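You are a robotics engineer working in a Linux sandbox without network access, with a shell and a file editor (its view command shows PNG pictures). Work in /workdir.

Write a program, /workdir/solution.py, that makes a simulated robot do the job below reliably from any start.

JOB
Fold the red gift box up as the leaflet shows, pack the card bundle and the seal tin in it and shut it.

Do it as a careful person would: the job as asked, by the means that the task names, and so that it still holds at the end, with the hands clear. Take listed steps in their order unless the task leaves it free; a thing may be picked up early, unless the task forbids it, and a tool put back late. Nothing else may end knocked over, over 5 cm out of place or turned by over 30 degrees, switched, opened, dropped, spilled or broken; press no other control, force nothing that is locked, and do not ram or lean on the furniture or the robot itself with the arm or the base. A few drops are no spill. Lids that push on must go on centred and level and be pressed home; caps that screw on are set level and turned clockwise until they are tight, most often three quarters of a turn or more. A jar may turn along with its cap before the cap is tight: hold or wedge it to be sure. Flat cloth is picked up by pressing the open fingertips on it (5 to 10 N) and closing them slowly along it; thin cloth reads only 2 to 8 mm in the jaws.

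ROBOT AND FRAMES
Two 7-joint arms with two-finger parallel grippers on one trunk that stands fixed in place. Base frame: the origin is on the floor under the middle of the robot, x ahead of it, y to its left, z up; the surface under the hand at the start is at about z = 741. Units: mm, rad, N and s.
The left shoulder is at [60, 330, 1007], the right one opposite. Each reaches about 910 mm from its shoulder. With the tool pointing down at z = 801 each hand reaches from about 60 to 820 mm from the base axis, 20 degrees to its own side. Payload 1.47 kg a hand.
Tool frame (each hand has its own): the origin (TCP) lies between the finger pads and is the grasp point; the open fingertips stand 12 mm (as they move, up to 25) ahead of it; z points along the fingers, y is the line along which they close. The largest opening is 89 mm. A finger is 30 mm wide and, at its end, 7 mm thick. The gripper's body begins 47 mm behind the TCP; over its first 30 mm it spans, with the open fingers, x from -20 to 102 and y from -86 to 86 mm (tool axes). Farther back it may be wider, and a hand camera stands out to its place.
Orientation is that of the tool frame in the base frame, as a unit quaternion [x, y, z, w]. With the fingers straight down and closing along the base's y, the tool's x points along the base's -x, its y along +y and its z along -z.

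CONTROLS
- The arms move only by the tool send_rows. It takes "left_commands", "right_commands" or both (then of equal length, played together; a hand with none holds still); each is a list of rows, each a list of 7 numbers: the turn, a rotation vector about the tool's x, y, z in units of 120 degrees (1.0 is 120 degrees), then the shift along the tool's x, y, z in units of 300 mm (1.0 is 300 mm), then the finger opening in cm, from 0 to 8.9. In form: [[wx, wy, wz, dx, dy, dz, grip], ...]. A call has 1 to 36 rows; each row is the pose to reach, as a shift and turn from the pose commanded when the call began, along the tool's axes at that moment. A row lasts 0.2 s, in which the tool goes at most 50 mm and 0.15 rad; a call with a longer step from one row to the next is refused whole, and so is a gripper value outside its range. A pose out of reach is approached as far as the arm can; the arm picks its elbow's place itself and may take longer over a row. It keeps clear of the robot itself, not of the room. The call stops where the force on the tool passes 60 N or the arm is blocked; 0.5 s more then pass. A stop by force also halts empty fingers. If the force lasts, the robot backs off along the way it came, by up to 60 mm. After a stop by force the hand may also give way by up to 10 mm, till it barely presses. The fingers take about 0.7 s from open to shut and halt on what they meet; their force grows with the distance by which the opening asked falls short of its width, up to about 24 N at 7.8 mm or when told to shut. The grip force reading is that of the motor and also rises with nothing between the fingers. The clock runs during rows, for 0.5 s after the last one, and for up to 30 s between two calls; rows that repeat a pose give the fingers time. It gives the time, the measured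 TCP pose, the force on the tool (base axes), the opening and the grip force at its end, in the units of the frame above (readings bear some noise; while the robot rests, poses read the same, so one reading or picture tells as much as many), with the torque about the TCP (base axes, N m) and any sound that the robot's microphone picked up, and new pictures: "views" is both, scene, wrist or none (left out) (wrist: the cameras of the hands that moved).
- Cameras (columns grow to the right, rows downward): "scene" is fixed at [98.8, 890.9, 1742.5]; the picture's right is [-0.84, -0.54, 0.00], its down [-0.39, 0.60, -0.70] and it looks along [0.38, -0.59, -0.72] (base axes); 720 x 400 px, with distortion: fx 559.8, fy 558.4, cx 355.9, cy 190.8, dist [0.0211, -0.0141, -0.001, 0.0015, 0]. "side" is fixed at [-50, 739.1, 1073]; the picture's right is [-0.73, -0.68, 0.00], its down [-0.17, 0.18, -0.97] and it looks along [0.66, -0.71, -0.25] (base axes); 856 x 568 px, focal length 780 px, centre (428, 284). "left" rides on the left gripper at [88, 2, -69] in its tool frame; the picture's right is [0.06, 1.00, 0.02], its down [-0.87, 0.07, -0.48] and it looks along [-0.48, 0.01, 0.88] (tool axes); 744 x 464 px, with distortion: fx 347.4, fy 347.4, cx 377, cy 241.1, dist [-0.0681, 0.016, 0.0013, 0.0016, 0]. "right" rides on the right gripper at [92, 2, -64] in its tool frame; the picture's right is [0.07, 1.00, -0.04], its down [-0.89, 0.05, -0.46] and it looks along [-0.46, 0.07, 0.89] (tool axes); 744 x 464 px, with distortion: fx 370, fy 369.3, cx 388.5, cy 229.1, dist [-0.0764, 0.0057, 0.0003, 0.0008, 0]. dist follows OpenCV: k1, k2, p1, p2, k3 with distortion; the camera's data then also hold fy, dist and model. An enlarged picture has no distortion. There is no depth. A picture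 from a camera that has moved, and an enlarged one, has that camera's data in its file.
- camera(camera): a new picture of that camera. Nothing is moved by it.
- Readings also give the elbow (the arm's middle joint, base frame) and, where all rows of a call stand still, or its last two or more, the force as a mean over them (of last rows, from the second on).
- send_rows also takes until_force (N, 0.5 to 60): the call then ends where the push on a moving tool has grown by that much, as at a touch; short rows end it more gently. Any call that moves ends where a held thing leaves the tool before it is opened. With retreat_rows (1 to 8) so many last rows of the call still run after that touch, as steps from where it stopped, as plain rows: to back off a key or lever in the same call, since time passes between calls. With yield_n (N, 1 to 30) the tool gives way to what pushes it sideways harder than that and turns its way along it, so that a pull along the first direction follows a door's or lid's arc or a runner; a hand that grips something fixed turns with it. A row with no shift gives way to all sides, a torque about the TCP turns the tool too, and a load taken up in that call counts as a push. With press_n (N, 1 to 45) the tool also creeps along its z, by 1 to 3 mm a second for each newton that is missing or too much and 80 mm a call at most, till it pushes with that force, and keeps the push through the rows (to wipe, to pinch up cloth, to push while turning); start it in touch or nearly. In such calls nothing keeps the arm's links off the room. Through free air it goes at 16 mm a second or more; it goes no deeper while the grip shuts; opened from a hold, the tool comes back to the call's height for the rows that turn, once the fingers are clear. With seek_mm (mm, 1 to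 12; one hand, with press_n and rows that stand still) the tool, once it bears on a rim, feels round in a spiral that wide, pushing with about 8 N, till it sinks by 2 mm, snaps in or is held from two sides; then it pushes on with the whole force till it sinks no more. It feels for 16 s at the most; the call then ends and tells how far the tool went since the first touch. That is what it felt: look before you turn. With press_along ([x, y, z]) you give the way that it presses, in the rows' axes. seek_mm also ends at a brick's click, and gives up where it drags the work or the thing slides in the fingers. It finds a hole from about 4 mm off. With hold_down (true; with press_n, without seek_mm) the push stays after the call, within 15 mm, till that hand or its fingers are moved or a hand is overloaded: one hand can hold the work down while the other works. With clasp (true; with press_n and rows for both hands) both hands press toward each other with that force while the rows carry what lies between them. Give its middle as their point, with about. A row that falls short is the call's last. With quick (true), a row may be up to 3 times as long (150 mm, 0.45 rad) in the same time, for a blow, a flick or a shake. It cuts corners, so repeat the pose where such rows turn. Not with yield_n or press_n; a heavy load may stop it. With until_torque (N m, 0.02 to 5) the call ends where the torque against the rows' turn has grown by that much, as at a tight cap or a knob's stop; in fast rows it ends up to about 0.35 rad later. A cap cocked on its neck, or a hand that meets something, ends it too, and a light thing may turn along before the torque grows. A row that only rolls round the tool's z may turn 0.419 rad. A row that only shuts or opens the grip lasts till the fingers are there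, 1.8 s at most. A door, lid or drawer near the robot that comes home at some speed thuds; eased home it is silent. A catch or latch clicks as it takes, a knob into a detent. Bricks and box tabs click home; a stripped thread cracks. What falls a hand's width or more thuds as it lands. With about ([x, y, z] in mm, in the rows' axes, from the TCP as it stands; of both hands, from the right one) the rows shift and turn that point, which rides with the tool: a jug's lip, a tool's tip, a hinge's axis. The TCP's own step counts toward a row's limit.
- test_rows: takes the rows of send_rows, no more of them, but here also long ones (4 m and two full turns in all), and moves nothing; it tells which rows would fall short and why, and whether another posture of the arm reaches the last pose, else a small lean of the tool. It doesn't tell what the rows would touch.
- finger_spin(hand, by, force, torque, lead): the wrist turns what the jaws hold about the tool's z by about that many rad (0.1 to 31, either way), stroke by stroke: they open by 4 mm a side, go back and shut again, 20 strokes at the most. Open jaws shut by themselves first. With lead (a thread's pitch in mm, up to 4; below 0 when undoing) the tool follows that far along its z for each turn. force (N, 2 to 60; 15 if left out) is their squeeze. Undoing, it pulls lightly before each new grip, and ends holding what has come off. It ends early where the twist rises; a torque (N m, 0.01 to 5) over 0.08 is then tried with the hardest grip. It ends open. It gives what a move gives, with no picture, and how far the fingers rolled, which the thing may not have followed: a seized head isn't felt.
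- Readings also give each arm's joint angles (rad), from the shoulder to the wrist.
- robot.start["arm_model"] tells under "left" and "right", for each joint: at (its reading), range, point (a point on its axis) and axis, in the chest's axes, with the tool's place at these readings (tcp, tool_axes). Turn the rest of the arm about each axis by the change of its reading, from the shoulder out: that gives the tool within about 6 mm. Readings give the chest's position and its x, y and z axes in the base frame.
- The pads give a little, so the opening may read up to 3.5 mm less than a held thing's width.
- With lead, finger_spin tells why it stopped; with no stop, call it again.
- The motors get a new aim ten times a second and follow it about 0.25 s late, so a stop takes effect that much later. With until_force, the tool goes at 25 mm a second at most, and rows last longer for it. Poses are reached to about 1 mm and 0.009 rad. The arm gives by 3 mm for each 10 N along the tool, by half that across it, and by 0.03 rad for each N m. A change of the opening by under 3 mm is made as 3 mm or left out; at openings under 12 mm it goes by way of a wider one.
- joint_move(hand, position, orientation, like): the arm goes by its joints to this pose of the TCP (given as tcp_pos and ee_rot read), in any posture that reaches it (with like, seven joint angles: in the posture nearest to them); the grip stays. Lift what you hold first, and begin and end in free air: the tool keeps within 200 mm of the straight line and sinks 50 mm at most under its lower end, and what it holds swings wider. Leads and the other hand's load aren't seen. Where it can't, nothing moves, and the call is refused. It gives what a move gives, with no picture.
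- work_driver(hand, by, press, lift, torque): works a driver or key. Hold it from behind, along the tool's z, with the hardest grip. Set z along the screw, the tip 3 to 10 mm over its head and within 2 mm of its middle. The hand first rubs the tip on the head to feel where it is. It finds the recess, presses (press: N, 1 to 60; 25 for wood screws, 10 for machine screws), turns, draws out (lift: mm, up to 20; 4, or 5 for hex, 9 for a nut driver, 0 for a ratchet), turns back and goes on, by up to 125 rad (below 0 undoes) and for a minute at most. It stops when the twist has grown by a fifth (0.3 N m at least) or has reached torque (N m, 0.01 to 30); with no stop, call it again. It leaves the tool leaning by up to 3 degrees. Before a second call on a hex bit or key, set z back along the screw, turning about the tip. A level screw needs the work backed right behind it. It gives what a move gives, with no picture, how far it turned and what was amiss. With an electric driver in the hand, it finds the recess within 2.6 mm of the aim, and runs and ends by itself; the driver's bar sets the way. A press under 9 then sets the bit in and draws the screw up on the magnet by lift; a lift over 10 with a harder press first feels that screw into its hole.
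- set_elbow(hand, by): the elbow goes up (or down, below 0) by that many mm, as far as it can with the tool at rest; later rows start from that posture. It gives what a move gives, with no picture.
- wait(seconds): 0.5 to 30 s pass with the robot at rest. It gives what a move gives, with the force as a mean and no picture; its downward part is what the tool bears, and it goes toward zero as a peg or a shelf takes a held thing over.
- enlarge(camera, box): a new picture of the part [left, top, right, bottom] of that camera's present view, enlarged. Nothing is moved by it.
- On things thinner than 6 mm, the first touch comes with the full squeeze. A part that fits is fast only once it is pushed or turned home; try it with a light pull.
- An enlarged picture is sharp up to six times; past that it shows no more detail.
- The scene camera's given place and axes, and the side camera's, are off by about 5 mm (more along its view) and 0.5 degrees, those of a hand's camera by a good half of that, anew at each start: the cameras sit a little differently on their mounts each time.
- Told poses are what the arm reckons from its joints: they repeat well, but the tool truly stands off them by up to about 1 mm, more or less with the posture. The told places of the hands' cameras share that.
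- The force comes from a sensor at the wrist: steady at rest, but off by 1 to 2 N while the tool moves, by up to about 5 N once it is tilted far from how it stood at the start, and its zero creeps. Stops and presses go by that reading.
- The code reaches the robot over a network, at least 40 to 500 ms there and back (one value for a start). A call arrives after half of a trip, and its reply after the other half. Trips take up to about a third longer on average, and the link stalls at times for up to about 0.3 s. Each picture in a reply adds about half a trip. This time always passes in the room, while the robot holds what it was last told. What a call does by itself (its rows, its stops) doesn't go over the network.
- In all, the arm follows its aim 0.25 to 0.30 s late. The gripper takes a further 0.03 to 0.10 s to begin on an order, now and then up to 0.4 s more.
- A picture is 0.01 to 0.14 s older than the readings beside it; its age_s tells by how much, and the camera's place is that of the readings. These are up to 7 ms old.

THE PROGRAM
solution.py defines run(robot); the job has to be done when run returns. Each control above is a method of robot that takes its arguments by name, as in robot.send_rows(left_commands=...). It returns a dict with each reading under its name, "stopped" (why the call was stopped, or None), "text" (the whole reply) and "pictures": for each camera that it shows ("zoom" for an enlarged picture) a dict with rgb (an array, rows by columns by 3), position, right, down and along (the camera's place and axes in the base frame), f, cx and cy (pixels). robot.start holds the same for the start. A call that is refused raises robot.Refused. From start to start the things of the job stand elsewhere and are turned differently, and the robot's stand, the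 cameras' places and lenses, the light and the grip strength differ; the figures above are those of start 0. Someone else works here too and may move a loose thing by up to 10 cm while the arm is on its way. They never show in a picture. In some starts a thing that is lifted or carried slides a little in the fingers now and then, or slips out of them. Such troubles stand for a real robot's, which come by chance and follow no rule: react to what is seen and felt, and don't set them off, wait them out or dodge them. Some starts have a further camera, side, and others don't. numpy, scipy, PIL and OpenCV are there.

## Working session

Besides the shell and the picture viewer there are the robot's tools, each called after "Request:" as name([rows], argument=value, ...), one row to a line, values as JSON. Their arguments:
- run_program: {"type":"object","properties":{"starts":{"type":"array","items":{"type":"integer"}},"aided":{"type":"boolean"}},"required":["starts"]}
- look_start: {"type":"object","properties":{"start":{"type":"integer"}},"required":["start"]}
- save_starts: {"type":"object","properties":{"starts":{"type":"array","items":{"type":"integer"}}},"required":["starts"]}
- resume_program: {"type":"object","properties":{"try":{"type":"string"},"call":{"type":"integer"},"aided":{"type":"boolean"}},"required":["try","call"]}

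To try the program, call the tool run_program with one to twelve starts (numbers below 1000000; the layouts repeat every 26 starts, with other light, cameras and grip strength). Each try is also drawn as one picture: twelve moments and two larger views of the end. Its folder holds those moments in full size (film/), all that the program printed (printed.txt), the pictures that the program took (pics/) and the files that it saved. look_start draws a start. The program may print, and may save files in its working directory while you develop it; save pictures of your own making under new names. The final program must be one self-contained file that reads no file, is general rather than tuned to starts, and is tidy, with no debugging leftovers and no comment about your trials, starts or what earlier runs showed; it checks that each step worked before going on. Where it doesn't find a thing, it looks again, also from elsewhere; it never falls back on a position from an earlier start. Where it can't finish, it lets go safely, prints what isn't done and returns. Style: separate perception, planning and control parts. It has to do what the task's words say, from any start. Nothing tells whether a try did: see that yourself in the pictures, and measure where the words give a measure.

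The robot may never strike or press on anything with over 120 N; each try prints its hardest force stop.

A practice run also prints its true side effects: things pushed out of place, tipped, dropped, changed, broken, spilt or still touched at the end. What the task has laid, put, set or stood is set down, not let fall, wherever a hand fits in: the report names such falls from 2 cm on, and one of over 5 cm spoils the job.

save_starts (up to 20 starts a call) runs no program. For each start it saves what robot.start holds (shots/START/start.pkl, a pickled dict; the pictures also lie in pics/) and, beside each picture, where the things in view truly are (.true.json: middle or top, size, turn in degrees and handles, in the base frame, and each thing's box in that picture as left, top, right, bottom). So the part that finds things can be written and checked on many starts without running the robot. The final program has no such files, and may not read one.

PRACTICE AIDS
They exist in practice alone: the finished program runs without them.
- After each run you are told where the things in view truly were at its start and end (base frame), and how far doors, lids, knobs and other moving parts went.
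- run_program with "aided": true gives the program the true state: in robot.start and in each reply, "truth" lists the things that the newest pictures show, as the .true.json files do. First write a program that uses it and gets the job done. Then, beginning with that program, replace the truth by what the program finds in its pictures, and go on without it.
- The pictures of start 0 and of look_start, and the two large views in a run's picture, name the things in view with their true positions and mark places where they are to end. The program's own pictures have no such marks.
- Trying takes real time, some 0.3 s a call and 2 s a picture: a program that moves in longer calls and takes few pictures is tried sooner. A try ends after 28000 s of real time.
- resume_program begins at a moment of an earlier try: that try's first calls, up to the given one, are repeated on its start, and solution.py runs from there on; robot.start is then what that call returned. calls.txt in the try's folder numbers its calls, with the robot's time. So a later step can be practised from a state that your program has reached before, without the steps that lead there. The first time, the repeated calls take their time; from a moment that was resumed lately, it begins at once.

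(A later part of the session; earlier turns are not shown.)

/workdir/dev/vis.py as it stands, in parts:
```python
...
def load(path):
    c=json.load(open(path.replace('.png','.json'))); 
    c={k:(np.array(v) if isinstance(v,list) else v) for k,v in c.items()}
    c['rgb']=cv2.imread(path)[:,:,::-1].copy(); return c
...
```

```bash
cd /workdir && cat src/b_vision.py; cat dev/hook.py dev/build.py dev/ed.py dev/l.sh dev/show.py
```

```text
# ---------------------------------------------------------------------------- perception

def sample(image, pixels, border=0):
    """Bilinear values at pixel places; the first pixel's middle is (0.5, 0.5)."""
    grid = (np.atleast_3d(pixels) if pixels.ndim == 3 else pixels[:, None]).astype(np.float32) - .5
    values = cv2.remap(image, grid, None, cv2.INTER_LINEAR, borderValue=border)
    return values if pixels.ndim == 3 else values[:, 0]


def fill(image, pixels, value):
    cv2.fillPoly(image, [np.int32(np.clip(pixels - .5, -4000, 4000) * 16)], value, shift=4)


class View:
    """A hand camera's picture, with the places that the hands hide and each pixel's redness."""

    def __init__(self, reply, hand):
        self.hand, self.data = hand, reply['pictures'][hand]
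        self.told_axes = np.array([self.data[k] for k in ('right', 'down', 'along')], float).T
        self.mount(np.zeros(6))
        self.rgb = cv2.GaussianBlur(np.asarray(self.data['rgb'], np.float32), (0, 0), .7)
        self.redness = np.log((self.rgb[..., 0] + 6) / (self.rgb[..., 1] + 6))
        self.clear = np.ones(self.redness.shape, np.float32)
        for owner in HANDS:
            self._hide_hand(reply, owner)
        self.table = self.contrast = self.red = None

    def mount(self, error):
        """Corrects the told place by a shift and a turn, both in the camera's axes."""
        self.position = np.asarray(self.data['position'], float) + self.told_axes @ error[:3]
        self.axes = self.told_axes @ turn(error[3:], 1)

    def project(self, points):
        local = (points - self.position) @ self.axes
        depth = np.maximum(local[..., 2], 1)
        x, y = local[..., 0] / depth, local[..., 1] / depth
        k1, k2, p1, p2, k3 = self.data.get('dist', np.zeros(5))
        r = np.minimum(x * x + y * y, 3)
        gain = 1 + r * (k1 + r * (k2 + r * k3)) + np.clip(2 * (p1 * y + p2 * x), -.1, .1)
        return np.stack([self.data['cx'] + self.data['f'] * (x * gain + p2 * r),
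                         self.data['cy'] + self.data.get('fy', self.data['f']) * (y * gain + p1 * r)], -1)

    def _hide_hand(self, reply, hand):
        blocks = hand_blocks(reply[f'{hand}_width'])
        axes = Rotation.from_quat(reply[f'{hand}_ee_rot']).as_matrix()
        for block in blocks[:-1] if hand == self.hand else blocks:
            points = np.array(list(product(*np.linspace(*block, 5).T))) @ axes.T + reply[f'{hand}_tcp_pos']
            points = points[(points - self.position) @ self.axes[:, 2] > 10]
            if len(points) > 2:
                fill(self.clear, cv2.convexHull(np.float32(self.project(points)))[:, 0], 0)

    def from_above(self, middle, reach, pitch):
        """The points of a level square grid, their pixel places, and which of them show."""
        steps = np.arange(-reach, reach + .1, pitch)
        points = middle + steps[None, :, None] * X + steps[:, None, None] * Y
        pixels = self.project(points)
        return points, pixels, sample(self.clear, pixels) > .99

    def learn_colours(self, middle):
        """Splits the pixels into card (+1) and table (-1) by the redness near a point."""
        _, pixels, shown = self.from_above(middle, 260, 4)
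        values = sample(self.redness, pixels)[shown] if shown.sum() > 500 else self.redness.ravel()
        table = np.percentile(values, 35)
        limit = table + .2
        for _ in range(5):
            card = np.median(np.append(values[values > limit], limit))
            limit = table + np.clip(.45 * (card - table), .14, .4)
        self.table, self.contrast = table, limit - table
        self.red = np.clip((self.redness - limit) / (.5 * self.contrast), -1, 1) * self.clear

    def faces(self, carton):
        """For each panel, the corners of the face that is turned to the camera."""
        return [corners + normal * np.sign((self.position - corners[0]) @ normal) * CARD / 2
                for corners, normal in carton.panels().values()]

    def outlines(self, carton):
        faces = self.faces(carton)
        return np.split(self.project(np.vstack(faces)), np.cumsum([len(f) for f in faces])[:-1])

    def silhouette(self, carton):
        mask = np.zeros(self.red.shape, np.uint8)
        for outline in self.outlines(carton):
            fill(mask, outline, 1)
        return mask

    def match_edges(self, carton, reach):
        """Pairs points of the model's silhouette with the picture's nearest edges of red."""
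        ends, shares, normals, first = [], [], [], 0
        outlines = self.outlines(carton)
        for outline in outlines:
            sense = np.sign(cv2.contourArea(np.float32(outline), True))
            for i, edge in enumerate(np.roll(outline, -1, 0) - outline):
                length = np.hypot(*edge)
                for along in np.arange(4, min(length, 900) - 3, 5):
                    ends.append((first + i, first + (i + 1) % len(outline)))
                    shares.append((1 - along / length, along / length))
                    normals.append(sense * np.array([edge[1], -edge[0]]) / length)
            first += len(outline)
        ends, shares, normals = np.array(ends), np.array(shares), np.array(normals)
        places = (np.vstack(outlines)[ends] * shares[..., None]).sum(1)

        def across(image, offsets):
            return sample(image, places[:, None] + normals[:, None] * np.asarray(offsets)[..., None])

        drawn = across(self.silhouette(carton), [-3, 3, 6, 8])
        usable = (drawn[:, 0] > 0) & (drawn[:, 1:].max(1) == 0)
        usable &= across(self.clear, [-reach - 3, 0, reach + 3]).min(1) > .99
        offsets = np.arange(-reach, reach + .1, .5)
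        step = across(self.red, offsets - 2.5) - across(self.red, offsets + 2.5)
        slope = across(self.redness, offsets - 1) - across(self.redness, offsets + 1)
        best = np.argmax(step + .3 * slope / self.contrast - .3 * abs(offsets) / reach, 1)
        found = usable & (step[np.arange(len(best)), best] > .7)
        excess = across(self.rgb, offsets[best, None] + np.linspace(-3, 3, 13))
        excess = excess[..., 0] - excess[..., 1] * (excess[:, -1:, 0] + 1) / (excess[:, -1:, 1] + 1)
        cover = np.clip(excess / np.maximum(excess[:, :1], 1), 0, 1)
        shift = offsets[best] + (cover[:, 1:] + cover[:, :-1]).sum(1) / 4 - 3
        targets = (places * normals).sum(1) + shift
        return Edges(ends[found], shares[found], normals[found], targets[found], usable.sum())

    def misfit(self, corners, normals, edges):
        """Signed pixel distances of the model's silhouette points from their matched edges."""
        facing = np.sign(((self.position - corners) * normals).sum(1))[:, None]
        points = ((corners + normals * facing * CARD / 2)[edges.ends] * edges.shares[..., None]).sum(1)
        return (self.project(points) * edges.normals).sum(1) - edges.targets


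Edges = namedtuple('Edges', 'ends shares normals targets expected')


def overlap(carton, views):
    """Red pixels less other pixels within the model's silhouettes."""
    total = 0.0
    for view in views:
        mask = view.silhouette(carton)
        total += cv2.mean(view.red, mask)[0] * cv2.countNonZero(mask)
    return total


def climb(score, start, steps, halvings):
    """Pattern search for the values that give the highest score."""
    best, top = np.array(start, float), score(np.array(start, float))
    for level in range(halvings + 1):
        moves = np.vstack([np.diag(steps), -np.diag(steps)]) / 2 ** level
        for _ in range(12):
            before = top
            for move in moves:
                value = score(best + move)
                if value > top:
                    best, top = best + move, value
            if top == before:
                break
    return best, top


def fit_area(carton, views, steps, halvings=3):
    """Rough fit of the values named in steps, by the overlap of silhouettes."""
    def changed(values):
        return carton.but(dict(zip(steps, values)))

    return changed(climb(lambda values: overlap(changed(values), views),
                         [carton[k] for k in steps], list(steps.values()), halvings)[0])


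def fit_edges(carton, views, spreads, mounts=None, reaches=(10, 5, 3)):
    """Fine fit of the values named in spreads and, if given, of the cameras' mounts (in place).

    Returns the carton and the share of its visible outline that lies on edges in the pictures.
    """
    names = list(spreads)
    prior = np.array([carton[k] for k in names] + [0] * (12 if mounts else 0), float)
    spread = np.array(list(spreads.values()) + [3, 3, 3, .3, .3, .3] * (2 if mounts else 0), float)
    values = np.concatenate([prior[:len(names)], *(mounts.values() if mounts else [])])

    def adopt(values):
        if mounts:
            mounts.update(zip(mounts, values[len(names):].reshape(2, 6).copy()))
            for view in views:
                view.mount(mounts[view.hand])
        return carton.but(dict(zip(names, values)))

    def misfits(values):
        panels = adopt(values).panels().values()
        corners = np.vstack([c for c, _ in panels])
        normals = np.repeat([n for _, n in panels], [len(c) for c, _ in panels], 0)
        return np.concatenate([v.misfit(corners, normals, e) for v, e in zip(views, matches)])

    def residuals(values):
        errors = misfits(values)
        return np.append(.5 * errors / np.sqrt(1 + (3 * errors / reach) ** 2), (values - prior) / spread)

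    for reach in reaches:
        current = adopt(values)
        matches = [view.match_edges(current, reach) for view in views]
        values = least_squares(residuals, values, x_scale=spread, max_nfev=8).x
    share = (abs(misfits(values)) < 2).sum() / max(30, sum(e.expected for e in matches))
    return adopt(values), share


def find_blank(views):
    """Finds the flat blank among the large red patches on the table, or gives None."""
    middle = np.array([520, 0, ROUGH_TABLE_HEIGHT])
    votes = 0
    for view in views:
        view.learn_colours(middle)
        points, pixels, _ = view.from_above(middle, 420, 3)
        votes = votes + sample(view.red, pixels)
    red = cv2.morphologyEx(np.uint8(votes > 0), cv2.MORPH_OPEN, np.ones((7, 7), np.uint8))
    count, labels, stats, _ = cv2.connectedComponentsWithStats(red)
    if count < 2 or stats[1:, cv2.CC_STAT_AREA].max() * 9 < 30000:
        return None
    patch = points[labels == 1 + np.argmax(stats[1:, cv2.CC_STAT_AREA])]
    guesses = [Carton.blank(*(patch.mean(0) - turn(Z, yaw) @ X * 45), yaw)
               for yaw in range(-180, 180, 15)]
    steps = dict(x=16, y=16, yaw=8, W=12, D=8, H=4)
    spreads = dict(x=30, y=30, z=8, yaw=10, W=15, D=10, H=5)
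    fits = [fit_edges(fit_area(guess, views, steps, 2), views, spreads)
            for guess in sorted(guesses, key=lambda g: -overlap(g, views))[:4]]
    carton, share = max(fits, key=lambda fit: fit[1])
    return carton if share > .3 else None


def track(carton, views, unsure=(), loose=()):
    """Finds the carton again, and the angles of its unsure (any) and loose (small change) creases.

    Gives None if the pictures don't show it.
    """
    spreads = dict(x=20, y=20, yaw=8, **{name: 8 for name in (*loose, *unsure)})
    best, best_share = None, .45
    for shift, yaw in ((12, 0), (64, 0), (64, 35), (64, -35)):
        guess = carton.but({'yaw': carton.yaw + yaw})
        guess = fit_area(guess, views, dict(x=shift, y=shift, yaw=shift / 4), 2 if shift < 20 else 4)
        for name in unsure:
            guess = max((guess.but({name: angle}) for angle in range(0, 121, 6)),
                        key=lambda trial: overlap(trial, views) - 2 * abs(trial[name] - carton[name]))
        guess, share = fit_edges(guess, views, spreads)
        if share > best_share:
            best, best_share = guess, share
        if share > .7:
            break
    return best


Item = namedtuple('Item', 'name top yaw width score')
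ITEM_HEIGHT = 17.0
BUNDLE_ASPECT = 1.8


def item_length(item):
    return item.width * (BUNDLE_ASPECT if item.name == 'card bundle' else 1)


def item_pattern(name):
    """For unit width: points and normals of the top's edges, and points of red and of not red."""
    if name == 'seal tin':
        ring = np.stack(cos_sin(np.arange(0, 360, 10)), 1)
        return ring * .46, ring, ring[::3] * .3, ring[::3] * .65
    half = BUNDLE_ASPECT / 2
    edges = [(x, y, 0, 1) for x in np.linspace(-.8, .8, 11) for y in (-.5, .5)]
    edges += [(x, y, 1, 0) for x in (-half, -.27, .27, half) for y in np.linspace(-.4, .4, 5)]
    return (*np.hsplit(np.array(edges), 2), np.array(list(product((-.15, 0, .15), (-.3, -.1, .1, .3)))),
            np.array(list(product((-.78, -.42, .42, .78), (-.36, 0, .36)))))


def find_item(name, view, middle, reach, least=.95):
    """The best match of the tin's round top or the bundle's banded top near a point, or None."""
    points, pixels, shown = view.from_above(middle, reach + 56, 1)
    picture = np.log(sample(view.rgb, pixels) + 25)
    red = np.clip((sample(view.redness, pixels) - view.table) / .3, 0, 1) * shown
    shown = cv2.erode(np.uint8(shown), np.ones((9, 9), np.uint8))
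    edge_points, edge_normals, reds, others = item_pattern(name)

    def edge_field(blur, level):
        smooth = cv2.GaussianBlur(picture, (0, 0), blur)
        gy, gx = np.gradient(smooth, axis=(0, 1))
        field = np.stack([(gx * gx).mean(2), 2 * (gx * gy).mean(2), (gy * gy).mean(2)], 2)
        return field * (shown / (field[..., 0] + field[..., 2] + level ** 2))[..., None]

    def scores(field, places, yaw, width):
        axes = turn(Z, yaw)[:2, :2].T
        nx, ny = (edge_normals @ axes).T
        spots = [places[:, None] + .5 + width * p @ axes for p in (edge_points, reds, others)]
        outline = (sample(field, spots[0]) * np.stack([nx * nx, nx * ny, ny * ny], 1)).sum(2).mean(1)
        return outline + .5 * (sample(red, spots[1]).mean(1) - sample(red, spots[2]).mean(1))

    places = np.array(list(product(range(56, len(shown) - 56, 3), repeat=2)))
    places = places[shown[places[:, 1], places[:, 0]] > 0]
    coarse, fine = edge_field(2, .025), edge_field(.9, .08)
    busy = cv2.blur(coarse[..., 0] + coarse[..., 2], (61, 61))
    places = places[busy[places[:, 1], places[:, 0]] > .2][:30000]
    if not len(places):
        return None
    trials = []
    for yaw, width in product([0] if name == 'seal tin' else range(0, 180, 9), (46, 50, 54)):
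        values = scores(coarse, places, yaw, width)
        trials.append((values.max(), *places[values.argmax()], yaw, width))
    score, *start = max(trials)
    (x, y, yaw, width), _ = climb(lambda v: scores(fine, v[None, :2], *v[2:])[0], start, (2, 2, 3, 2), 2)
    return Item(name, points[0, 0] + (x, y, 0), yaw, width, score) if score > least else None




# ======================= dev hooks
import pickle, sys, traceback, time as _time
np.set_printoptions(precision=1,suppress=True,linewidth=200)
LOG=open('log.txt','w'); DATA=[]
def log(*a): print(*a,file=LOG,flush=True)
def ab(n): return ''.join(w[0] for w in n.split())
def truth(r): return {t['name'].replace('red gift box ',''):t for t in r.get('truth',[])}
class Spy:
    def __init__(s,robot):
        s.r=robot; s.start=dict(robot.start); s.Refused=robot.Refused; s.n=CALL0; s.T={}; s.old={}; s.k=0
        if STATE: s.start['arm_model']=STATE['arm_model']
    def __getattr__(s,name):
        def f(**kw):
            s.n+=1; r=getattr(s.r,name)(**kw); J=s.job
            if name!='camera' and name!='enlarge': s.T={}
            s.T.update(truth(r))
            if name=='camera' and kw['camera'] in HANDS:
                h=kw['camera']; q={**J.arms.reply,**r}; p=dict(r['pictures'][h]); p['rgb']=cv2.imencode('.webp',p['rgb'],[cv2.IMWRITE_WEBP_QUALITY,101])[1]; q['pictures']={h:p}
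                pickle.dump((q,dict(J.carton or {}),dict(J.mounts)),open(f'c{s.n:03d}.pkl','wb'))
            return r
        return f
def tline(J,full=False):
    s=J.robot; T=s.T; c=J.carton; out=[]
    if 'red gift box' in T:
        b=T['red gift box']; out.append(f"box{np.array([c.x,c.y,c.yaw])} err{np.array([c.x-b['centre'][0],c.y-b['centre'][1],wrap(c.yaw-b['yaw']-90)])}"+(f" tilt{b['tilt']}" if b['tilt'] else ''))
    else: out.append(f"box{np.array([c.x,c.y,c.yaw])}")
    for n in c.pattern():
        if n in T and 'now' in T[n]:
            v=round(T[n]['now'])
            if abs(v-s.old.get(n,0))>2 or (full and abs(c[n]-v)>8 and abs(c[n]-s.old.get('e'+n,-99))>4): out.append(f"{ab(n)}={v}"+(f"({c[n]:.0f})" if full else '')); s.old[n]=v; s.old['e'+n]=c[n]
        elif full and not T and abs(c[n]-s.old.get(n,0))>4: out.append(f"{ab(n)}({c[n]:.0f})"); s.old[n]=c[n]
    return ' '.join(out)
def snap(J,tag):
    s=J.robot
    if 'cam' not in vars(s):
        try: s.camname='side'; s.cam=s.camera(camera='side')['pictures']['side']
        except Exception: s.camname='scene'; s.cam=s.camera(camera='scene')['pictures']['scene']
    cam=s.cam; d=J.carton.to_base((40,0,45))-cam['position']; z=d@cam['along']; u=cam['cx']+cam['f']*(d@cam['right'])/z; v=cam['cy']+cam['f']*(d@cam['down'])/z
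    H,W=cam['rgb'].shape[:2]; k=W/H; w=min(cam['f']*140/z,H/2-2); u=np.clip(u,k*w+1,W-k*w-1); v=np.clip(v,w+1,H-w-1)
    r=s.enlarge(camera=s.camname,box=[int(u-k*w),int(v-w),int(u+k*w),int(v+w)])
    cv2.imwrite(f'v{s.n:03d}_{tag}.jpg',r['pictures']['zoom']['rgb'][:,:,::-1]); log('  #',s.n,tline(J))
_move=Arms.move
def move(self,paths,step=40,**o):
    f=sys._getframe(1); free=f.f_code.co_name=='travel'
    while f.f_code.co_name in('travel','look_from'): f=f.f_back
    tag=f'{f.f_code.co_name}+{f.f_lineno-f.f_code.co_firstlineno}'
    try: return _move(self,paths,step,**o)
    finally:
        J=self.robot.job; r=self.reply; c=J.carton
        DATA.append((tag,{h:tuple(p) for h,p in self.aim.items()},{k:v for k,v in r.items() if k not in('pictures','truth')}))
        def tip(h):
            m=self.measured(h); p=m.position+m.axes[:,2]*tip_length(m.opening); return c.from_base(p) if c else p
        big=any(np.linalg.norm(self.force(h))>2.5 for h in paths)
        log('  .' if free and not big else '  >',self.robot.n,tag,*[f"{h[0]}{tip(h)} F{self.force(h)} w{r[h+'_width']:.0f}" for h in paths])
        if not free and any(tag.startswith(w) for w in WATCH): snap(J,tag)
Arms.move=move
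_send=Arms._send
def send(self,rows,o):
    _send(self,rows,o)
    for l in self.reply['text'].split('\n'):
        if not l.startswith(('left_','right_','clock','chest','left joints','right joints')): log('  ~' if 'left the tool' in l else '  !',self.robot.n,l[:150].replace('; the commanded pose is now the measured one',''))
Arms._send=send
_survey=Job.survey
def survey(self,*a,**k):
    _survey(self,*a,**k); log(' S',self.robot.n,f'share {SHARE[-1]:.2f}',tline(self,True))
Job.survey=survey
SHARE=[]; _fe=fit_edges
def fit_edges(*a,**k):
    r=_fe(*a,**k); SHARE.append(r[1]); return r
_fi=find_item
def find_item(name,view,*a,**k):
    r=_fi(name,view,*a,**k); t=SPY.T.get(name)
    log('  i',name,r and (r.top,round(r.yaw),round(r.width,1).item(),round(float(r.score),2)),t and (t['centre'],t['yaw'],t['size'][1])); return r
def run(robot):
    global SPY
    SPY=s=Spy(robot); J=s.job=Job(s); t0=_time.time()
    if STATE:
        J.carton=Carton(STATE['carton']); J.mounts={h:np.array(v) for h,v in STATE['mounts'].items()}
        J.items={k:v and Item(v[0],np.array(v[1]),*v[2:]) for k,v in STATE['items'].items()}
        for k,v in STATE['rest'].items(): setattr(J,k,v)
    for i,(name,action,done) in enumerate(J.steps()):
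        if i<FIRST: continue
        if i>LAST: break
        log(f'== {i} {name} call {s.n} t {J.arms.reply["clock"]} real {_time.time()-t0:.0f}')
        if J.carton: open(f'state{i}.txt','w').write(repr(dict(call=s.n,carton={k:float(v) for k,v in J.carton.items()},mounts={h:v.tolist() for h,v in J.mounts.items()},items={k:v and [v[0],v[1].tolist(),*map(float,v[2:])] for k,v in J.items.items()},rest={k:float(v) for k,v in vars(J).items() if isinstance(v,float)},arm_model=s.start['arm_model'])))
        count=[0]
        def act():
            count[0]+=1
            if count[0]>1:
                log(' RETRY',name)
                if STRICT and i>1: raise RuntimeError('retry')
            try: action()
            except Failure as e:
                log(' FAILURE',e)
                if STRICT and 'moved' not in str(e): raise RuntimeError('failure')
                raise
        try: ok=J.carry_out(name,act,done)
        except Exception as e:
            log(' EXC',repr(e) if isinstance(e,(RuntimeError,Failure)) else traceback.format_exc()); ok=False
        if i==0 and J.carton: log('  dims',np.array([J.carton[k] for k in 'WDHz']),s.T.get('red gift box',{}).get('size'),s.T.get('red gift box',{}).get('foot_top_z'),*J.mounts.values())
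        if not ok: break
    if J.carton: snap(J,'end')
    log('END',ok,name,'t',J.arms.reply['clock'],f'real {_time.time()-t0:.0f}'); print('END',ok,name); pickle.dump(DATA,open('data.pkl','wb'))
import sys,glob,argparse
p=argparse.ArgumentParser(); p.add_argument('--run'); p.add_argument('--first',type=int,default=0); p.add_argument('--last',type=int,default=99); p.add_argument('--watch',default=''); p.add_argument('--strict',type=int,default=1); p.add_argument('--final',action='store_true'); a=p.parse_args()
s=''.join(open(f).read() for f in sorted(glob.glob('/workdir/src/*.py')))
if not a.final:
    st=None
    if a.run:
        d=glob.glob(f'/workdir/runs/{a.run}*')[0]; st=eval(open(f'{d}/state{a.first}.txt').read()); print('resume',d.split('/')[-1],st['call'])
    s+=f"\nSTATE={st!r}\nCALL0={st['call'] if st else 0}\nFIRST={a.first}\nLAST={a.last}\nSTRICT={a.strict}\nWATCH={[w for w in a.watch.split(',') if w]!r}\n"+open('/workdir/dev/hook.py').read()
compile(s,'s','exec'); open('/workdir/solution.py','w').write(s)
import re
def sub(f,a,b,n=1):
    p=f'/workdir/src/{f}.py'; s=open(p).read(); assert s.count(a)>=1 and (n==0 or s.count(a)==n),(a,s.count(a)); open(p,'w').write(s.replace(a,b))
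def fn(f,name,new):
    p=f'/workdir/src/{f}.py'; s=open(p).read()
    m=list(re.finditer(r'^( *)def '+name+r'\(.*\n(?:(?:\1 +.*)?\n)*',s,re.M)); assert len(m)==1,(name,len(m)); m=m[0]
    old=m.group(0); tail=old[len(old.rstrip('\n')):]
    open(p,'w').write(s[:m.start()]+(new.strip('\n')+tail if new.strip() else '')+s[m.end():])
#!/bin/bash
# l.sh RUN [tail n]: summary lines and the tail of the details
for d in /workdir/runs/$1*; do echo "### $(basename $d)"; grep -v '^  [.>~#] ' $d/log.txt | awk '/^==/{printf "%s ",$2; next}{print}' | cut -c1-${3:-170}; [ -n "$2" ] && grep '^  [>!~#] ' $d/log.txt | tail -$2 | cut -c1-150; done
import sys,glob,cv2,numpy as np,os
# show.py RUN[:n,n,..] ...   montage of the dev snapshots
ims=[]
for a in sys.argv[1:]:
    r,_,ns=a.partition(':'); d=glob.glob(f'/workdir/runs/{r}*')[0]
    fs=sorted(glob.glob(d+'/v*.jpg'))
    fs=[f for f in fs if int(os.path.basename(f)[1:4]) in eval(f'[{ns}]')] if ns else fs[-1:]
    ims+=[(r+' '+os.path.basename(f)[:-4],cv2.imread(f)) for f in fs]
n=2 if len(ims)<=4 else 3; out=[]
for t,i in ims:
    i=cv2.resize(i,(1200//n,800//n),interpolation=cv2.INTER_AREA); i=(255*(i/255.)**0.75).astype('uint8'); cv2.putText(i,t,(5,20),0,.6,(0,255,255),2); out.append(i)
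while len(out)%n: out.append(out[0]*0)
cv2.imwrite('/tmp/m.png',np.vstack([np.hstack(out[k:k+n]) for k in range(0,len(out),n)]))
```

```bash
cd /workdir && ls; ls runs* tries* 2>/dev/null | tail -20; dev/l.sh 042 14
```

```text
dev
pics
runs
shots
solution.py
src
start0
027_start0
028_start0
030_start12
030_start2
030_start55
031_start2
032_start12
032_start2
033_start2
034_start2
035_start2
036_start2
037_start2
038_start2
039_start2
040_start2
041_start2
042_start12
042_start3
042_start6
### 042_start12
0   i card bundle (array([506. , 218. , 755.7]), 116, 52.0, 1.26) ([505.0, 219.0, 747.0], 116.0, 52.0)
  i seal tin None ([523.0, -220.0, 747.0], -116.0, 49.0)
  i seal tin (array([ 524. , -221. ,  755.7]), 18, 45.5, 1.15) ([523.0, -220.0, 747.0], -116.0, 49.0)
 S 20 share 1.00 box[496.1 -59.5  16.5] err[ 0.1  0.5 -0.5]
  dims [149.5 125.   44.5 738.7] [149.0, 124.0, 3.0] [739.0, 742.0] [-1.1 -0.6  5.8  0.1 -0.  -0.2] [ 1.2  0.2 -4.5  0.  -0.  -0. ]
1  S 28 share 0.94 box[487.6  -0.6   0.3] err[ 0.6 -0.6  0.3]
2  S 41 share 0.80 box[487.5  -3.5   0.4] err[ 0.5 -0.5 -0.6] ls=85(86) lfe=-9(0) lbe=-9(0)
3  S 54 share 0.77 box[487.3  -0.8   0.3] err[ 0.3  0.2 -0.7] rs=85(86) rfe=-10(0) rbe=-9(0)
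4  S 63 share 0.79 box[487.1  -0.8   0.3] err[ 0.1  0.2 -0.7] ls=82(84) lfe=88(88)
5  S 72 share 0.85 box[486.6  -1.1   0.4] err[ 0.6 -0.1 -0.6] rs=82(83) rfe=86(89)
6  S 85 share 0.91 box[485.    0.3  -1.7] err[-0.   0.3  0.3] fw=36(36)
7   ! 97 heard: click, click
  ! 101 stops so far: 1, the hardest at 66 N
  ! 101 stopped in row 6 (right hand): the force on the tool passed its limit at 66 N (the readings are from after the stop) (hand on the other arm); the comm
 FAILURE a move was stopped in row 6 (right hand): the force on the tool passed its limit at 66 N (the readings are from after the stop) (hand on the other arm); the comm
 EXC RuntimeError('failure')
END False the inner wall t 222.5 real 331
  > 89 roll_front+5 r[-26.4 -39.1  57.7] F[-3.1 -1.6  6. ] w0
  > 91 roll_front+8 l[-51.7  40.2  27. ] F[-0.1 -0.2  3.8] w20 r[-27.7 -39.5  33.8] F[-0.1 -0.8 -0.1] w0
  > 92 roll_front+11 r[-49.1 -39.8   8.6] F[ 0.  -0.6 -0.1] w31
  > 93 roll_front+12 l[-48.   40.4   8.4] F[ 0.3  0.1 -0.8] w31
  > 94 roll_front+13 l[-58.6  39.8   7.3] F[-0.1 -0.1 -0.3] w9 r[-59.1 -39.9   7.7] F[ 0.1 -0.6 -0.2] w9
  > 96 roll_front+16 r[-57.  -18.5  51.1] F[ 1.5  0.  21. ] w0
  ! 97 heard: click, click
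  > 97 roll_front+17 l[-58.5  40.6   8.6] F[-0.2  0.3 -0.3] w13
  > 98 roll_front+18 r[-56.8 -18.7  49.2] F[ 3.   1.1 36. ] w0
  # 100 box[485.    0.3  -1.7] err[1.  2.3 0.3] fw=89 wt=92 iw=87 ls=89 rs=89 rfe=90
  ! 101 stops so far: 1, the hardest at 66 N
  ! 101 stopped in row 6 (right hand): the force on the tool passed its limit at 66 N (the readings are from after the stop) (hand on the other arm); 
  > 101 roll_front+19 l[-70.7  57.5  29.9] F[ 1.6  0.6 -2.8] w43
  # 102 box[485.    0.3  -1.7] err[ 5.  -3.7 -0.7]
### 042_start3
0   i card bundle (array([644.4, 281. , 749.8]), 129, 51.5, 1.2) ([646.0, 281.0, 741.0], 129.0, 51.0)
  i seal tin None ([594.0, -235.0, 742.0], -80.0, 53.0)
  i seal tin (array([ 594.4, -236. ,  749.8]), -2, 51.0, 1.35) ([594.0, -235.0, 742.0], -80.0, 53.0)
 S 20 share 1.00 box[578.3  41.  -28.4] err[-0.7  1.  -0.4]
  dims [157.5 130.7  50.3 732.8] [157.0, 130.0, 3.0] [733.0, 736.0] [ 0.3  0.8  3.6 -0.   0.2  0.1] [-1.3 -3.  -1.5  0.   0.2 -0.2]
1  S 28 share 1.00 box[568.2   0.7   0.7] err[-1.8  0.7 -0.3]
2  S 41 share 0.90 box[568.6  -4.1   1.3] err[-1.4 -0.1  0.3] ls=85(84) lfe=-10(0) lbe=-10(0)
3  S 54 share 0.81 box[568.2   1.    1. ] err[-1.8 -0.  -0. ] rs=85(83) rfe=-9(0) rbe=-9(0)
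4  S 63 share 0.86 box[568.2   0.8   0.9] err[-1.8 -0.2 -0.1] lfe=86(89)
5  S 72 share 0.89 box[568.1   1.3   1. ] err[-1.9  0.3  0. ] rs=78(76) rfe=86(87)
6  S 85 share 0.90 box[566.4  -0.5   4.3] err[-1.6  0.5  0.3] fw=34(35)
7   ! 97 heard: click, click
 S 104 share 0.81 box[564.8  -0.8   4.2] err[-1.2 -0.8  0.2]
8  S 113 share 0.85 box[565.5  -1.    3.6] err[-1.5 -0.   0.6] lbe=91(84)
9  S 122 share 0.86 box[565.4  -0.7   3.8] err[-1.6 -0.7 -0.2] rbe=92(84)
10  S 135 share 0.94 box[441.9  -1.1   0.1] err[-0.1 -0.1  0.1]
11  S 145 share 0.97 box[442.2  -1.1   0.1] err[-0.8 -1.1  0.1] bw=5(5)
12  S 153 share 0.94 box[397.9  -0.9   0. ] err[-1.1 -0.9  0. ]
13  S 166 share 0.95 box[397.8  -0.7  -0.1] err[-1.2 -0.7 -0.1] llw=90(89)
14  S 179 share 0.96 box[397.2   0.5  -0.1] err[-0.8 -0.5 -0.1] bw=9(9) rlw=90(90)
15  S 192 share 0.81 box[395.1  -3.4   1.1] err[0.1 0.6 0.1] lf=54(56)
16  S 205 share 0.93 box[442.8  -5.2   0.1] err[-0.2 -0.2  0.1] wt=87(90) iw=92(90)
17   i card bundle (array([644.9, 281.5, 749.8]), 129, 51.5, 1.21) ([646.0, 281.0, 741.0], 129.0, 51.0)
  i card bundle (array([644.9, 281.5, 749.8]), 129, 51.5, 1.18) ([646.0, 281.0, 741.0], 129.0, 51.0)
  ! 214 stopped in row 15 (left hand): the force on the tool changed by as much as was asked; the commanded pose now lies on the row's line, as far along as t
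 S 218 share 0.90 box[442.3  -8.1  -1.1] err[-0.7 -0.1 -0.1] bw=41(41) rbe=91(99)
18   i seal tin (array([ 591.9, -235. ,  749.8]), 2, 49.5, 1.37) ([594.0, -235.0, 742.0], -80.0, 53.0)
  i seal tin (array([ 592.4, -234.5,  749.8]), -1, 50.0, 1.38) ([594.0, -235.0, 742.0], -80.0, 53.0)
 S 231 share 0.91 box[442.2  -8.   -1.1] err[-0.8 -0.  -0.1]
19   ! 232 the right forearm leant on something, up to 71 N
  ! 232 hardest press of base, trunk or arm so far: 71 N
  ! 232 stops so far: 1
  ! 232 stopped in row 14 (right hand): the arm was blocked (forearm on something outside)
 FAILURE a move was stopped in row 14 (right hand): the arm was blocked (forearm on something outside); the commanded pose is now the measured one
 EXC RuntimeError('failure')
END False shutting the lid t 526.4 real 736
  > 211 pick+10 l[202.3 286.1   6.3] F[0.1 0.3 0.1] w80
  > 212 pick+11 l[202.  286.2   7.1] F[ 0.1  0.3 -0. ] w51
  ! 214 stopped in row 15 (left hand): the force on the tool changed by as much as was asked; the commanded pose now lies on the row's line, as far al
  > 214 pack+15 l[ 3.7 30.7  8.7] F[0.4 0.2 0.7] w51
  > 215 pack+20 l[ 3.1 30.9 72.3] F[-0.1  0.   0.4] w58
  > 224 pick+10 r[ 154.4 -223.5    6.2] F[-0.3  0.   0.1] w78
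  > 225 pick+11 r[ 154.1 -223.5    7.6] F[-0.2 -0.1 -0. ] w53
  > 227 pack+15 r[  4.3 -33.3   7.2] F[ 0.   0.  -0.2] w53
  > 228 pack+20 r[  4.5 -33.3  70.1] F[ 0.4  0.  -0.1] w59
  ! 232 the right forearm leant on something, up to 71 N
  ! 232 hardest press of base, trunk or arm so far: 71 N
  ! 232 stops so far: 1
  ! 232 stopped in row 14 (right hand): the arm was blocked (forearm on something outside)
  # 233 box[442.2  -8.   -1.1] err[-0.8 -0.  -0.1] l=5
### 042_start6
0   i card bundle (array([482.4, 200. , 764. ]), 68, 50.5, 1.13) ([483.0, 199.0, 756.0], -112.0, 50.0)
  i seal tin None ([469.0, -218.0, 755.0], -97.0, 53.0)
  i seal tin (array([ 468.9, -216.5,  764. ]), 5, 49.0, 1.3) ([469.0, -218.0, 755.0], -97.0, 53.0)
 S 20 share 1.00 box[452.1   2.2 -10.1] err[-0.9  1.2 -0.1]
  dims [170.1 132.   44.  747. ] [170.0, 132.0, 3.0] [747.0, 750.0] [-3.3 -0.  -0.3  0.2 -0.1 -0.1] [-2.3 -1.1  0.3 -0.2  0.  -0.1]
1  S 28 share 1.00 box[446.4 -21.7  -0.3] err[-1.6  1.3 -0.3]
2  S 41 share 0.90 box[447.4 -22.7  -0.6] err[-1.6  1.3  0.4] ls=86(85) lfe=-11(0) lbe=-11(0)
3  S 54 share 0.82 box[447.9 -21.3  -0.5] err[-1.1  0.7  0.5] rs=86(84) rfe=-12(0) rbe=-12(0)
4  S 63 share 0.89 box[448.1 -21.9  -0.4] err[-0.9  0.1  0.6] ls=82(81) lfe=88(88)
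5  S 72 share 0.96 box[448.  -21.4  -0.4] err[-1.   0.6  0.6] rs=82(81) rfe=87(87)
6  S 82 share 0.93 box[447.9 -21.   -0.8] err[-1.1  1.   0.2] fw=31(32)
7  S 101 share 0.73 box[432.4 -17.2  -2.1] err[-1.6  0.8 -0.1] lfe=87(88) rfe=87(89)
 RETRY the inner wall
 EXC RuntimeError('retry')
END False the inner wall t 209.2 real 301
  > 78 prise+18 r[-87.4 -95.4  77.3] F[-2.4 -9.6  2.7] w0
  > 79 prise+20 r[-130.3 -105.6   49.8] F[ 0.3  0.  -0.1] w0
  > 85 hold+6 r[ 51.2 -43.2   6.4] F[-0.9 -0.2 19.8] w0
  > 86 roll_front+5 l[-32.   50.5  55.2] F[-0.1 -0.1  0.3] w0
  > 88 roll_front+8 r[-56.9 -49.9  24.9] F[-0.1  0.5  0.6] w19 l[-32.6  50.4  34.2] F[0.2 0.  0.2] w0
  > 89 roll_front+11 l[-53.1  50.6   9.5] F[ 0.2 -0.2  0.7] w31
  > 90 roll_front+12 r[-52.1 -50.1   8.2] F[0.6 0.3 1.4] w31
  > 91 roll_front+13 r[-61.2 -49.9  10.2] F[-0.9 -0.2  9.9] w3 l[-62.8  49.8  11.8] F[-0.7  0.8  7.8] w3
  > 93 roll_front+16 l[-65.3  22.8  39.3] F[ 0.1 -0.2  0.1] w0
  > 94 roll_front+17 r[-62.6 -49.8   8.2] F[0.3 0.4 1. ] w13
  > 95 roll_front+18 l[-68.9  25.4  30.1] F[-0.  -1.2  1.1] w0
  # 97 box[447.9 -21.   -0.8] err[ 6.9 -6.  -2.8] fw=21 ls=87 lfe=84 rfe=90
  > 98 roll_front+19 r[-62.5 -50.2  71. ] F[-0.2  0.5 -0.1] w43
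  # 102 box[432.4 -17.2  -2.1] err[-1.6  0.8 -0.1]
```

```bash
cd /workdir && ls runs/042_start6 runs/042_start6/film; sed -n '/== 6/,$p' runs/042_start6/log.txt | cut -c1-160; sed -n 80,90p runs/042_start6/calls.txt | cut -c1-200; python dev/show.py 042_start6:97,102 042_start3 042_start12
```

```text
runs/042_start6:
c003.pkl
c004.pkl
c006.pkl
c007.pkl
c009.pkl
c010.pkl
c012.pkl
c013.pkl
c019.pkl
c020.pkl
c022.pkl
c027.pkl
c028.pkl
c030.pkl
c040.pkl
c041.pkl
c043.pkl
c053.pkl
c054.pkl
c056.pkl
c062.pkl
c063.pkl
c065.pkl
c071.pkl
c072.pkl
c074.pkl
c081.pkl
c082.pkl
c084.pkl
c100.pkl
c101.pkl
calls.txt
data.pkl
film
film.png
log.txt
pics
printed.txt
solution.py
state1.txt
state2.txt
state3.txt
state4.txt
state5.txt
state6.txt
state7.txt
v097_roll_front+18.jpg
v102_end.jpg

runs/042_start6/film:
00_0s.png
01_15s.png
02_31s.png
03_43s.png
04_60s.png
05_74s.png
06_95s.png
07_109s.png
08_137s.png
09_154s.png
10_189s.png
11_210s.png
== 6 the front wall call 72 t 145.5 real 215
  . 73 hold+4 l[-27.   42.9  76.5] F[0.2 0.  0. ] w0
  > 75 hold+6 l[-26.1  42.7   6.1] F[-1.1 -0.8 36. ] w0
  . 76 prise+11 r[-148.6 -103.4    5.9] F[-0.5 -0.2 -0.2] w0
  > 77 prise+13 r[-147.5  -95.4    0.4] F[-3.3 -7.9  7.4] w0
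  > 78 prise+18 r[-87.4 -95.4  77.3] F[-2.4 -9.6  2.7] w0
  > 79 prise+20 r[-130.3 -105.6   49.8] F[ 0.3  0.  -0.1] w0
  . 80 survey+6 l[150.8  73.6 224.3] F[-0.2  0.1 -0.1] w0 r[151.3 -74.1 224.8] F[0.3 0.  0.2] w0
 S 82 share 0.93 box[447.9 -21.   -0.8] err[-1.1  1.   0.2] fw=31(32)
== 7 the inner wall call 82 t 165.9 real 243
  . 83 hold+4 r[ 50.  -43.9  77.1] F[0.2 0.4 0. ] w0
  > 85 hold+6 r[ 51.2 -43.2   6.4] F[-0.9 -0.2 19.8] w0
  > 86 roll_front+5 l[-32.   50.5  55.2] F[-0.1 -0.1  0.3] w0
  . 87 roll_front+6 r[-53.8 -49.6  63. ] F[ 0.2 -0.5 -0.4] w41
  > 88 roll_front+8 r[-56.9 -49.9  24.9] F[-0.1  0.5  0.6] w19 l[-32.6  50.4  34.2] F[0.2 0.  0.2] w0
  > 89 roll_front+11 l[-53.1  50.6   9.5] F[ 0.2 -0.2  0.7] w31
  > 90 roll_front+12 r[-52.1 -50.1   8.2] F[0.6 0.3 1.4] w31
  > 91 roll_front+13 r[-61.2 -49.9  10.2] F[-0.9 -0.2  9.9] w3 l[-62.8  49.8  11.8] F[-0.7  0.8  7.8] w3
  . 92 roll_front+14 l[-62.8  19.1  61.1] F[ 0.  -0.1  0.3] w0
  > 93 roll_front+16 l[-65.3  22.8  39.3] F[ 0.1 -0.2  0.1] w0
  > 94 roll_front+17 r[-62.6 -49.8   8.2] F[0.3 0.4 1. ] w13
  > 95 roll_front+18 l[-68.9  25.4  30.1] F[-0.  -1.2  1.1] w0
  # 97 box[447.9 -21.   -0.8] err[ 6.9 -6.  -2.8] fw=21 ls=87 lfe=84 rfe=90
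  > 98 roll_front+19 r[-62.5 -50.2  71. ] F[-0.2  0.5 -0.1] w43
  . 99 survey+6 l[150.5  74.4 224.1] F[ 0.  -0.2 -0. ] w0 r[150.  -73.9 223.9] F[-0.5  0.3  0.1] w0
 S 101 share 0.73 box[432.4 -17.2  -2.1] err[-1.6  0.8 -0.1] lfe=87(88) rfe=87(89)
 RETRY the inner wall
 EXC RuntimeError('retry')
  # 102 box[432.4 -17.2  -2.1] err[-1.6  0.8 -0.1]
END False the inner wall t 209.2 real 301
80 165.9 s send_rows
81 165.9 s camera
82 166.2 s camera
83 168.3 s send_rows
84 168.4 s camera
85 170.4 s send_rows
86 177.0 s send_rows
87 179.6 s send_rows
88 184.4 s send_rows
89 188.8 s send_rows
90 191.7 s send_rows
```

View /tmp/m.png

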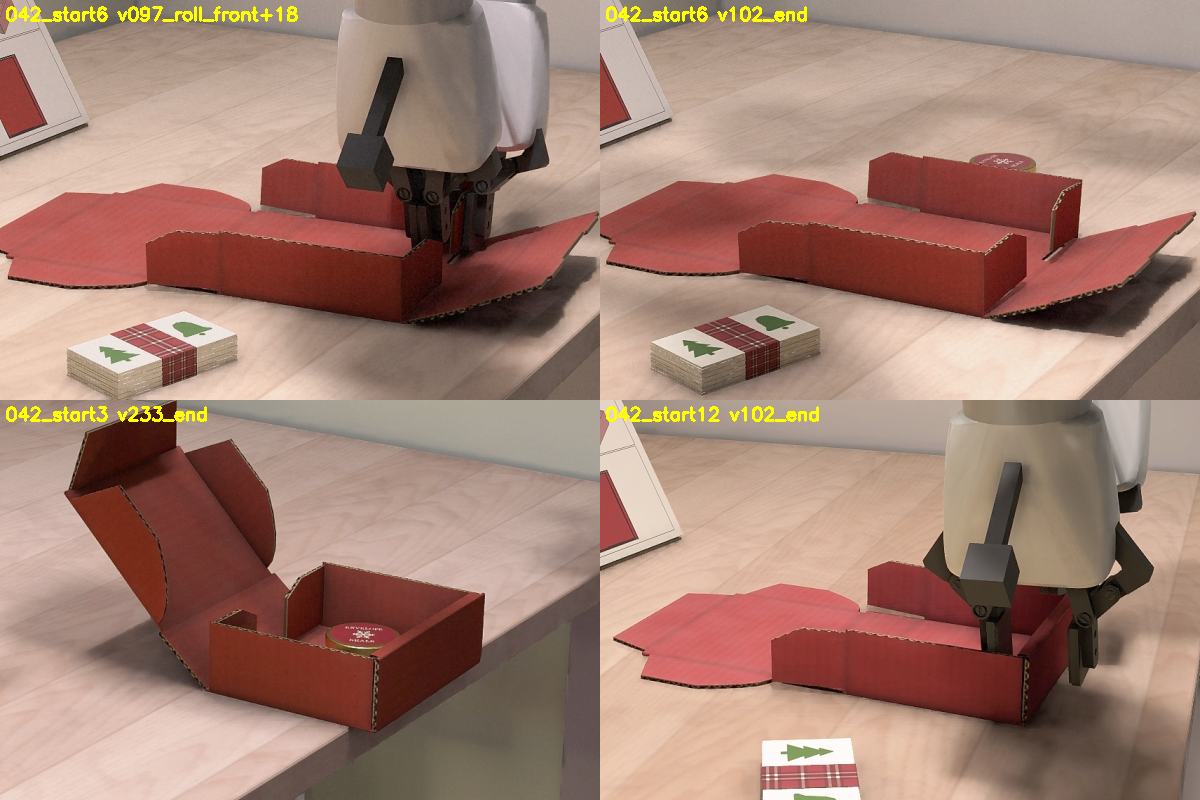

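```bash
cd /workdir && ls runs/042_start3/film; python -c "
import cv2,glob,numpy as np
f=sorted(glob.glob('runs/042_start3/film/*'))
a=[cv2.imread(x) for x in (f[0],f[-1])]
print(a[0].shape)
cv2.imwrite('/tmp/m.png',np.hstack(a))
import pickle
D=pickle.load(open('runs/042_start3/data.pkl','rb'))
for t,a,r in D[-9:]: print(t,r['right_tcp_pos'],r['right_elbow'],r['right_joint angles'])
"; ls shots
```

```text
00_0s.png
01_29s.png
02_56s.png
03_85s.png
04_114s.png
05_150s.png
06_178s.png
07_228s.png
08_286s.png
09_358s.png
10_446s.png
11_527s.png
(400, 640, 3)
seek+8 [618.2, -235.8, 996.4] [197.1, -293.2, 1269.1] [0.339, 0.321, -0.206, 1.552, 0.066, 1.278, 0.126]
pick+6 [592.4, -234.2, 856.7] [205.0, -281.0, 1262.3] [0.415, 0.368, -0.26, 1.909, 0.126, 0.876, 0.353]
pick+10 [592.2, -234.7, 755.5] [249.0, -267.1, 1227.9] [0.379, 0.559, -0.211, 1.951, 0.19, 0.648, 0.307]
pick+11 [591.9, -234.7, 762.8] [245.0, -268.1, 1231.9] [0.38, 0.541, -0.215, 1.953, 0.185, 0.661, 0.311]
pack+12 [445.2, -42.0, 828.7] [139.0, -236.9, 1279.1] [1.031, 0.253, -0.398, 2.18, 0.15, 0.73, 2.124]
pack+15 [445.9, -41.5, 762.4] [163.8, -204.9, 1256.0] [0.984, 0.408, -0.337, 2.196, 0.251, 0.569, 2.053]
pack+20 [446.1, -41.6, 824.2] [141.1, -235.0, 1277.1] [1.021, 0.264, -0.387, 2.18, 0.154, 0.719, 2.121]
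survey+6 [340.4, -79.7, 981.6] [52.0, -386.0, 1299.0] [1.105, -0.349, -0.34, 2.328, -0.122, 1.143, 2.428]
shut+13 [380.7, -209.2, 981.1] [28.9, -441.2, 1282.0] [1.047, -0.534, -0.583, 2.409, -0.311, 1.216, 1.429]
0
1
10
11
12
2
26
27
28
29
3
30
31
32
33
34
35
36
37
38
4
5
54
55
59
6
61
62
63
64
7
8
9
```

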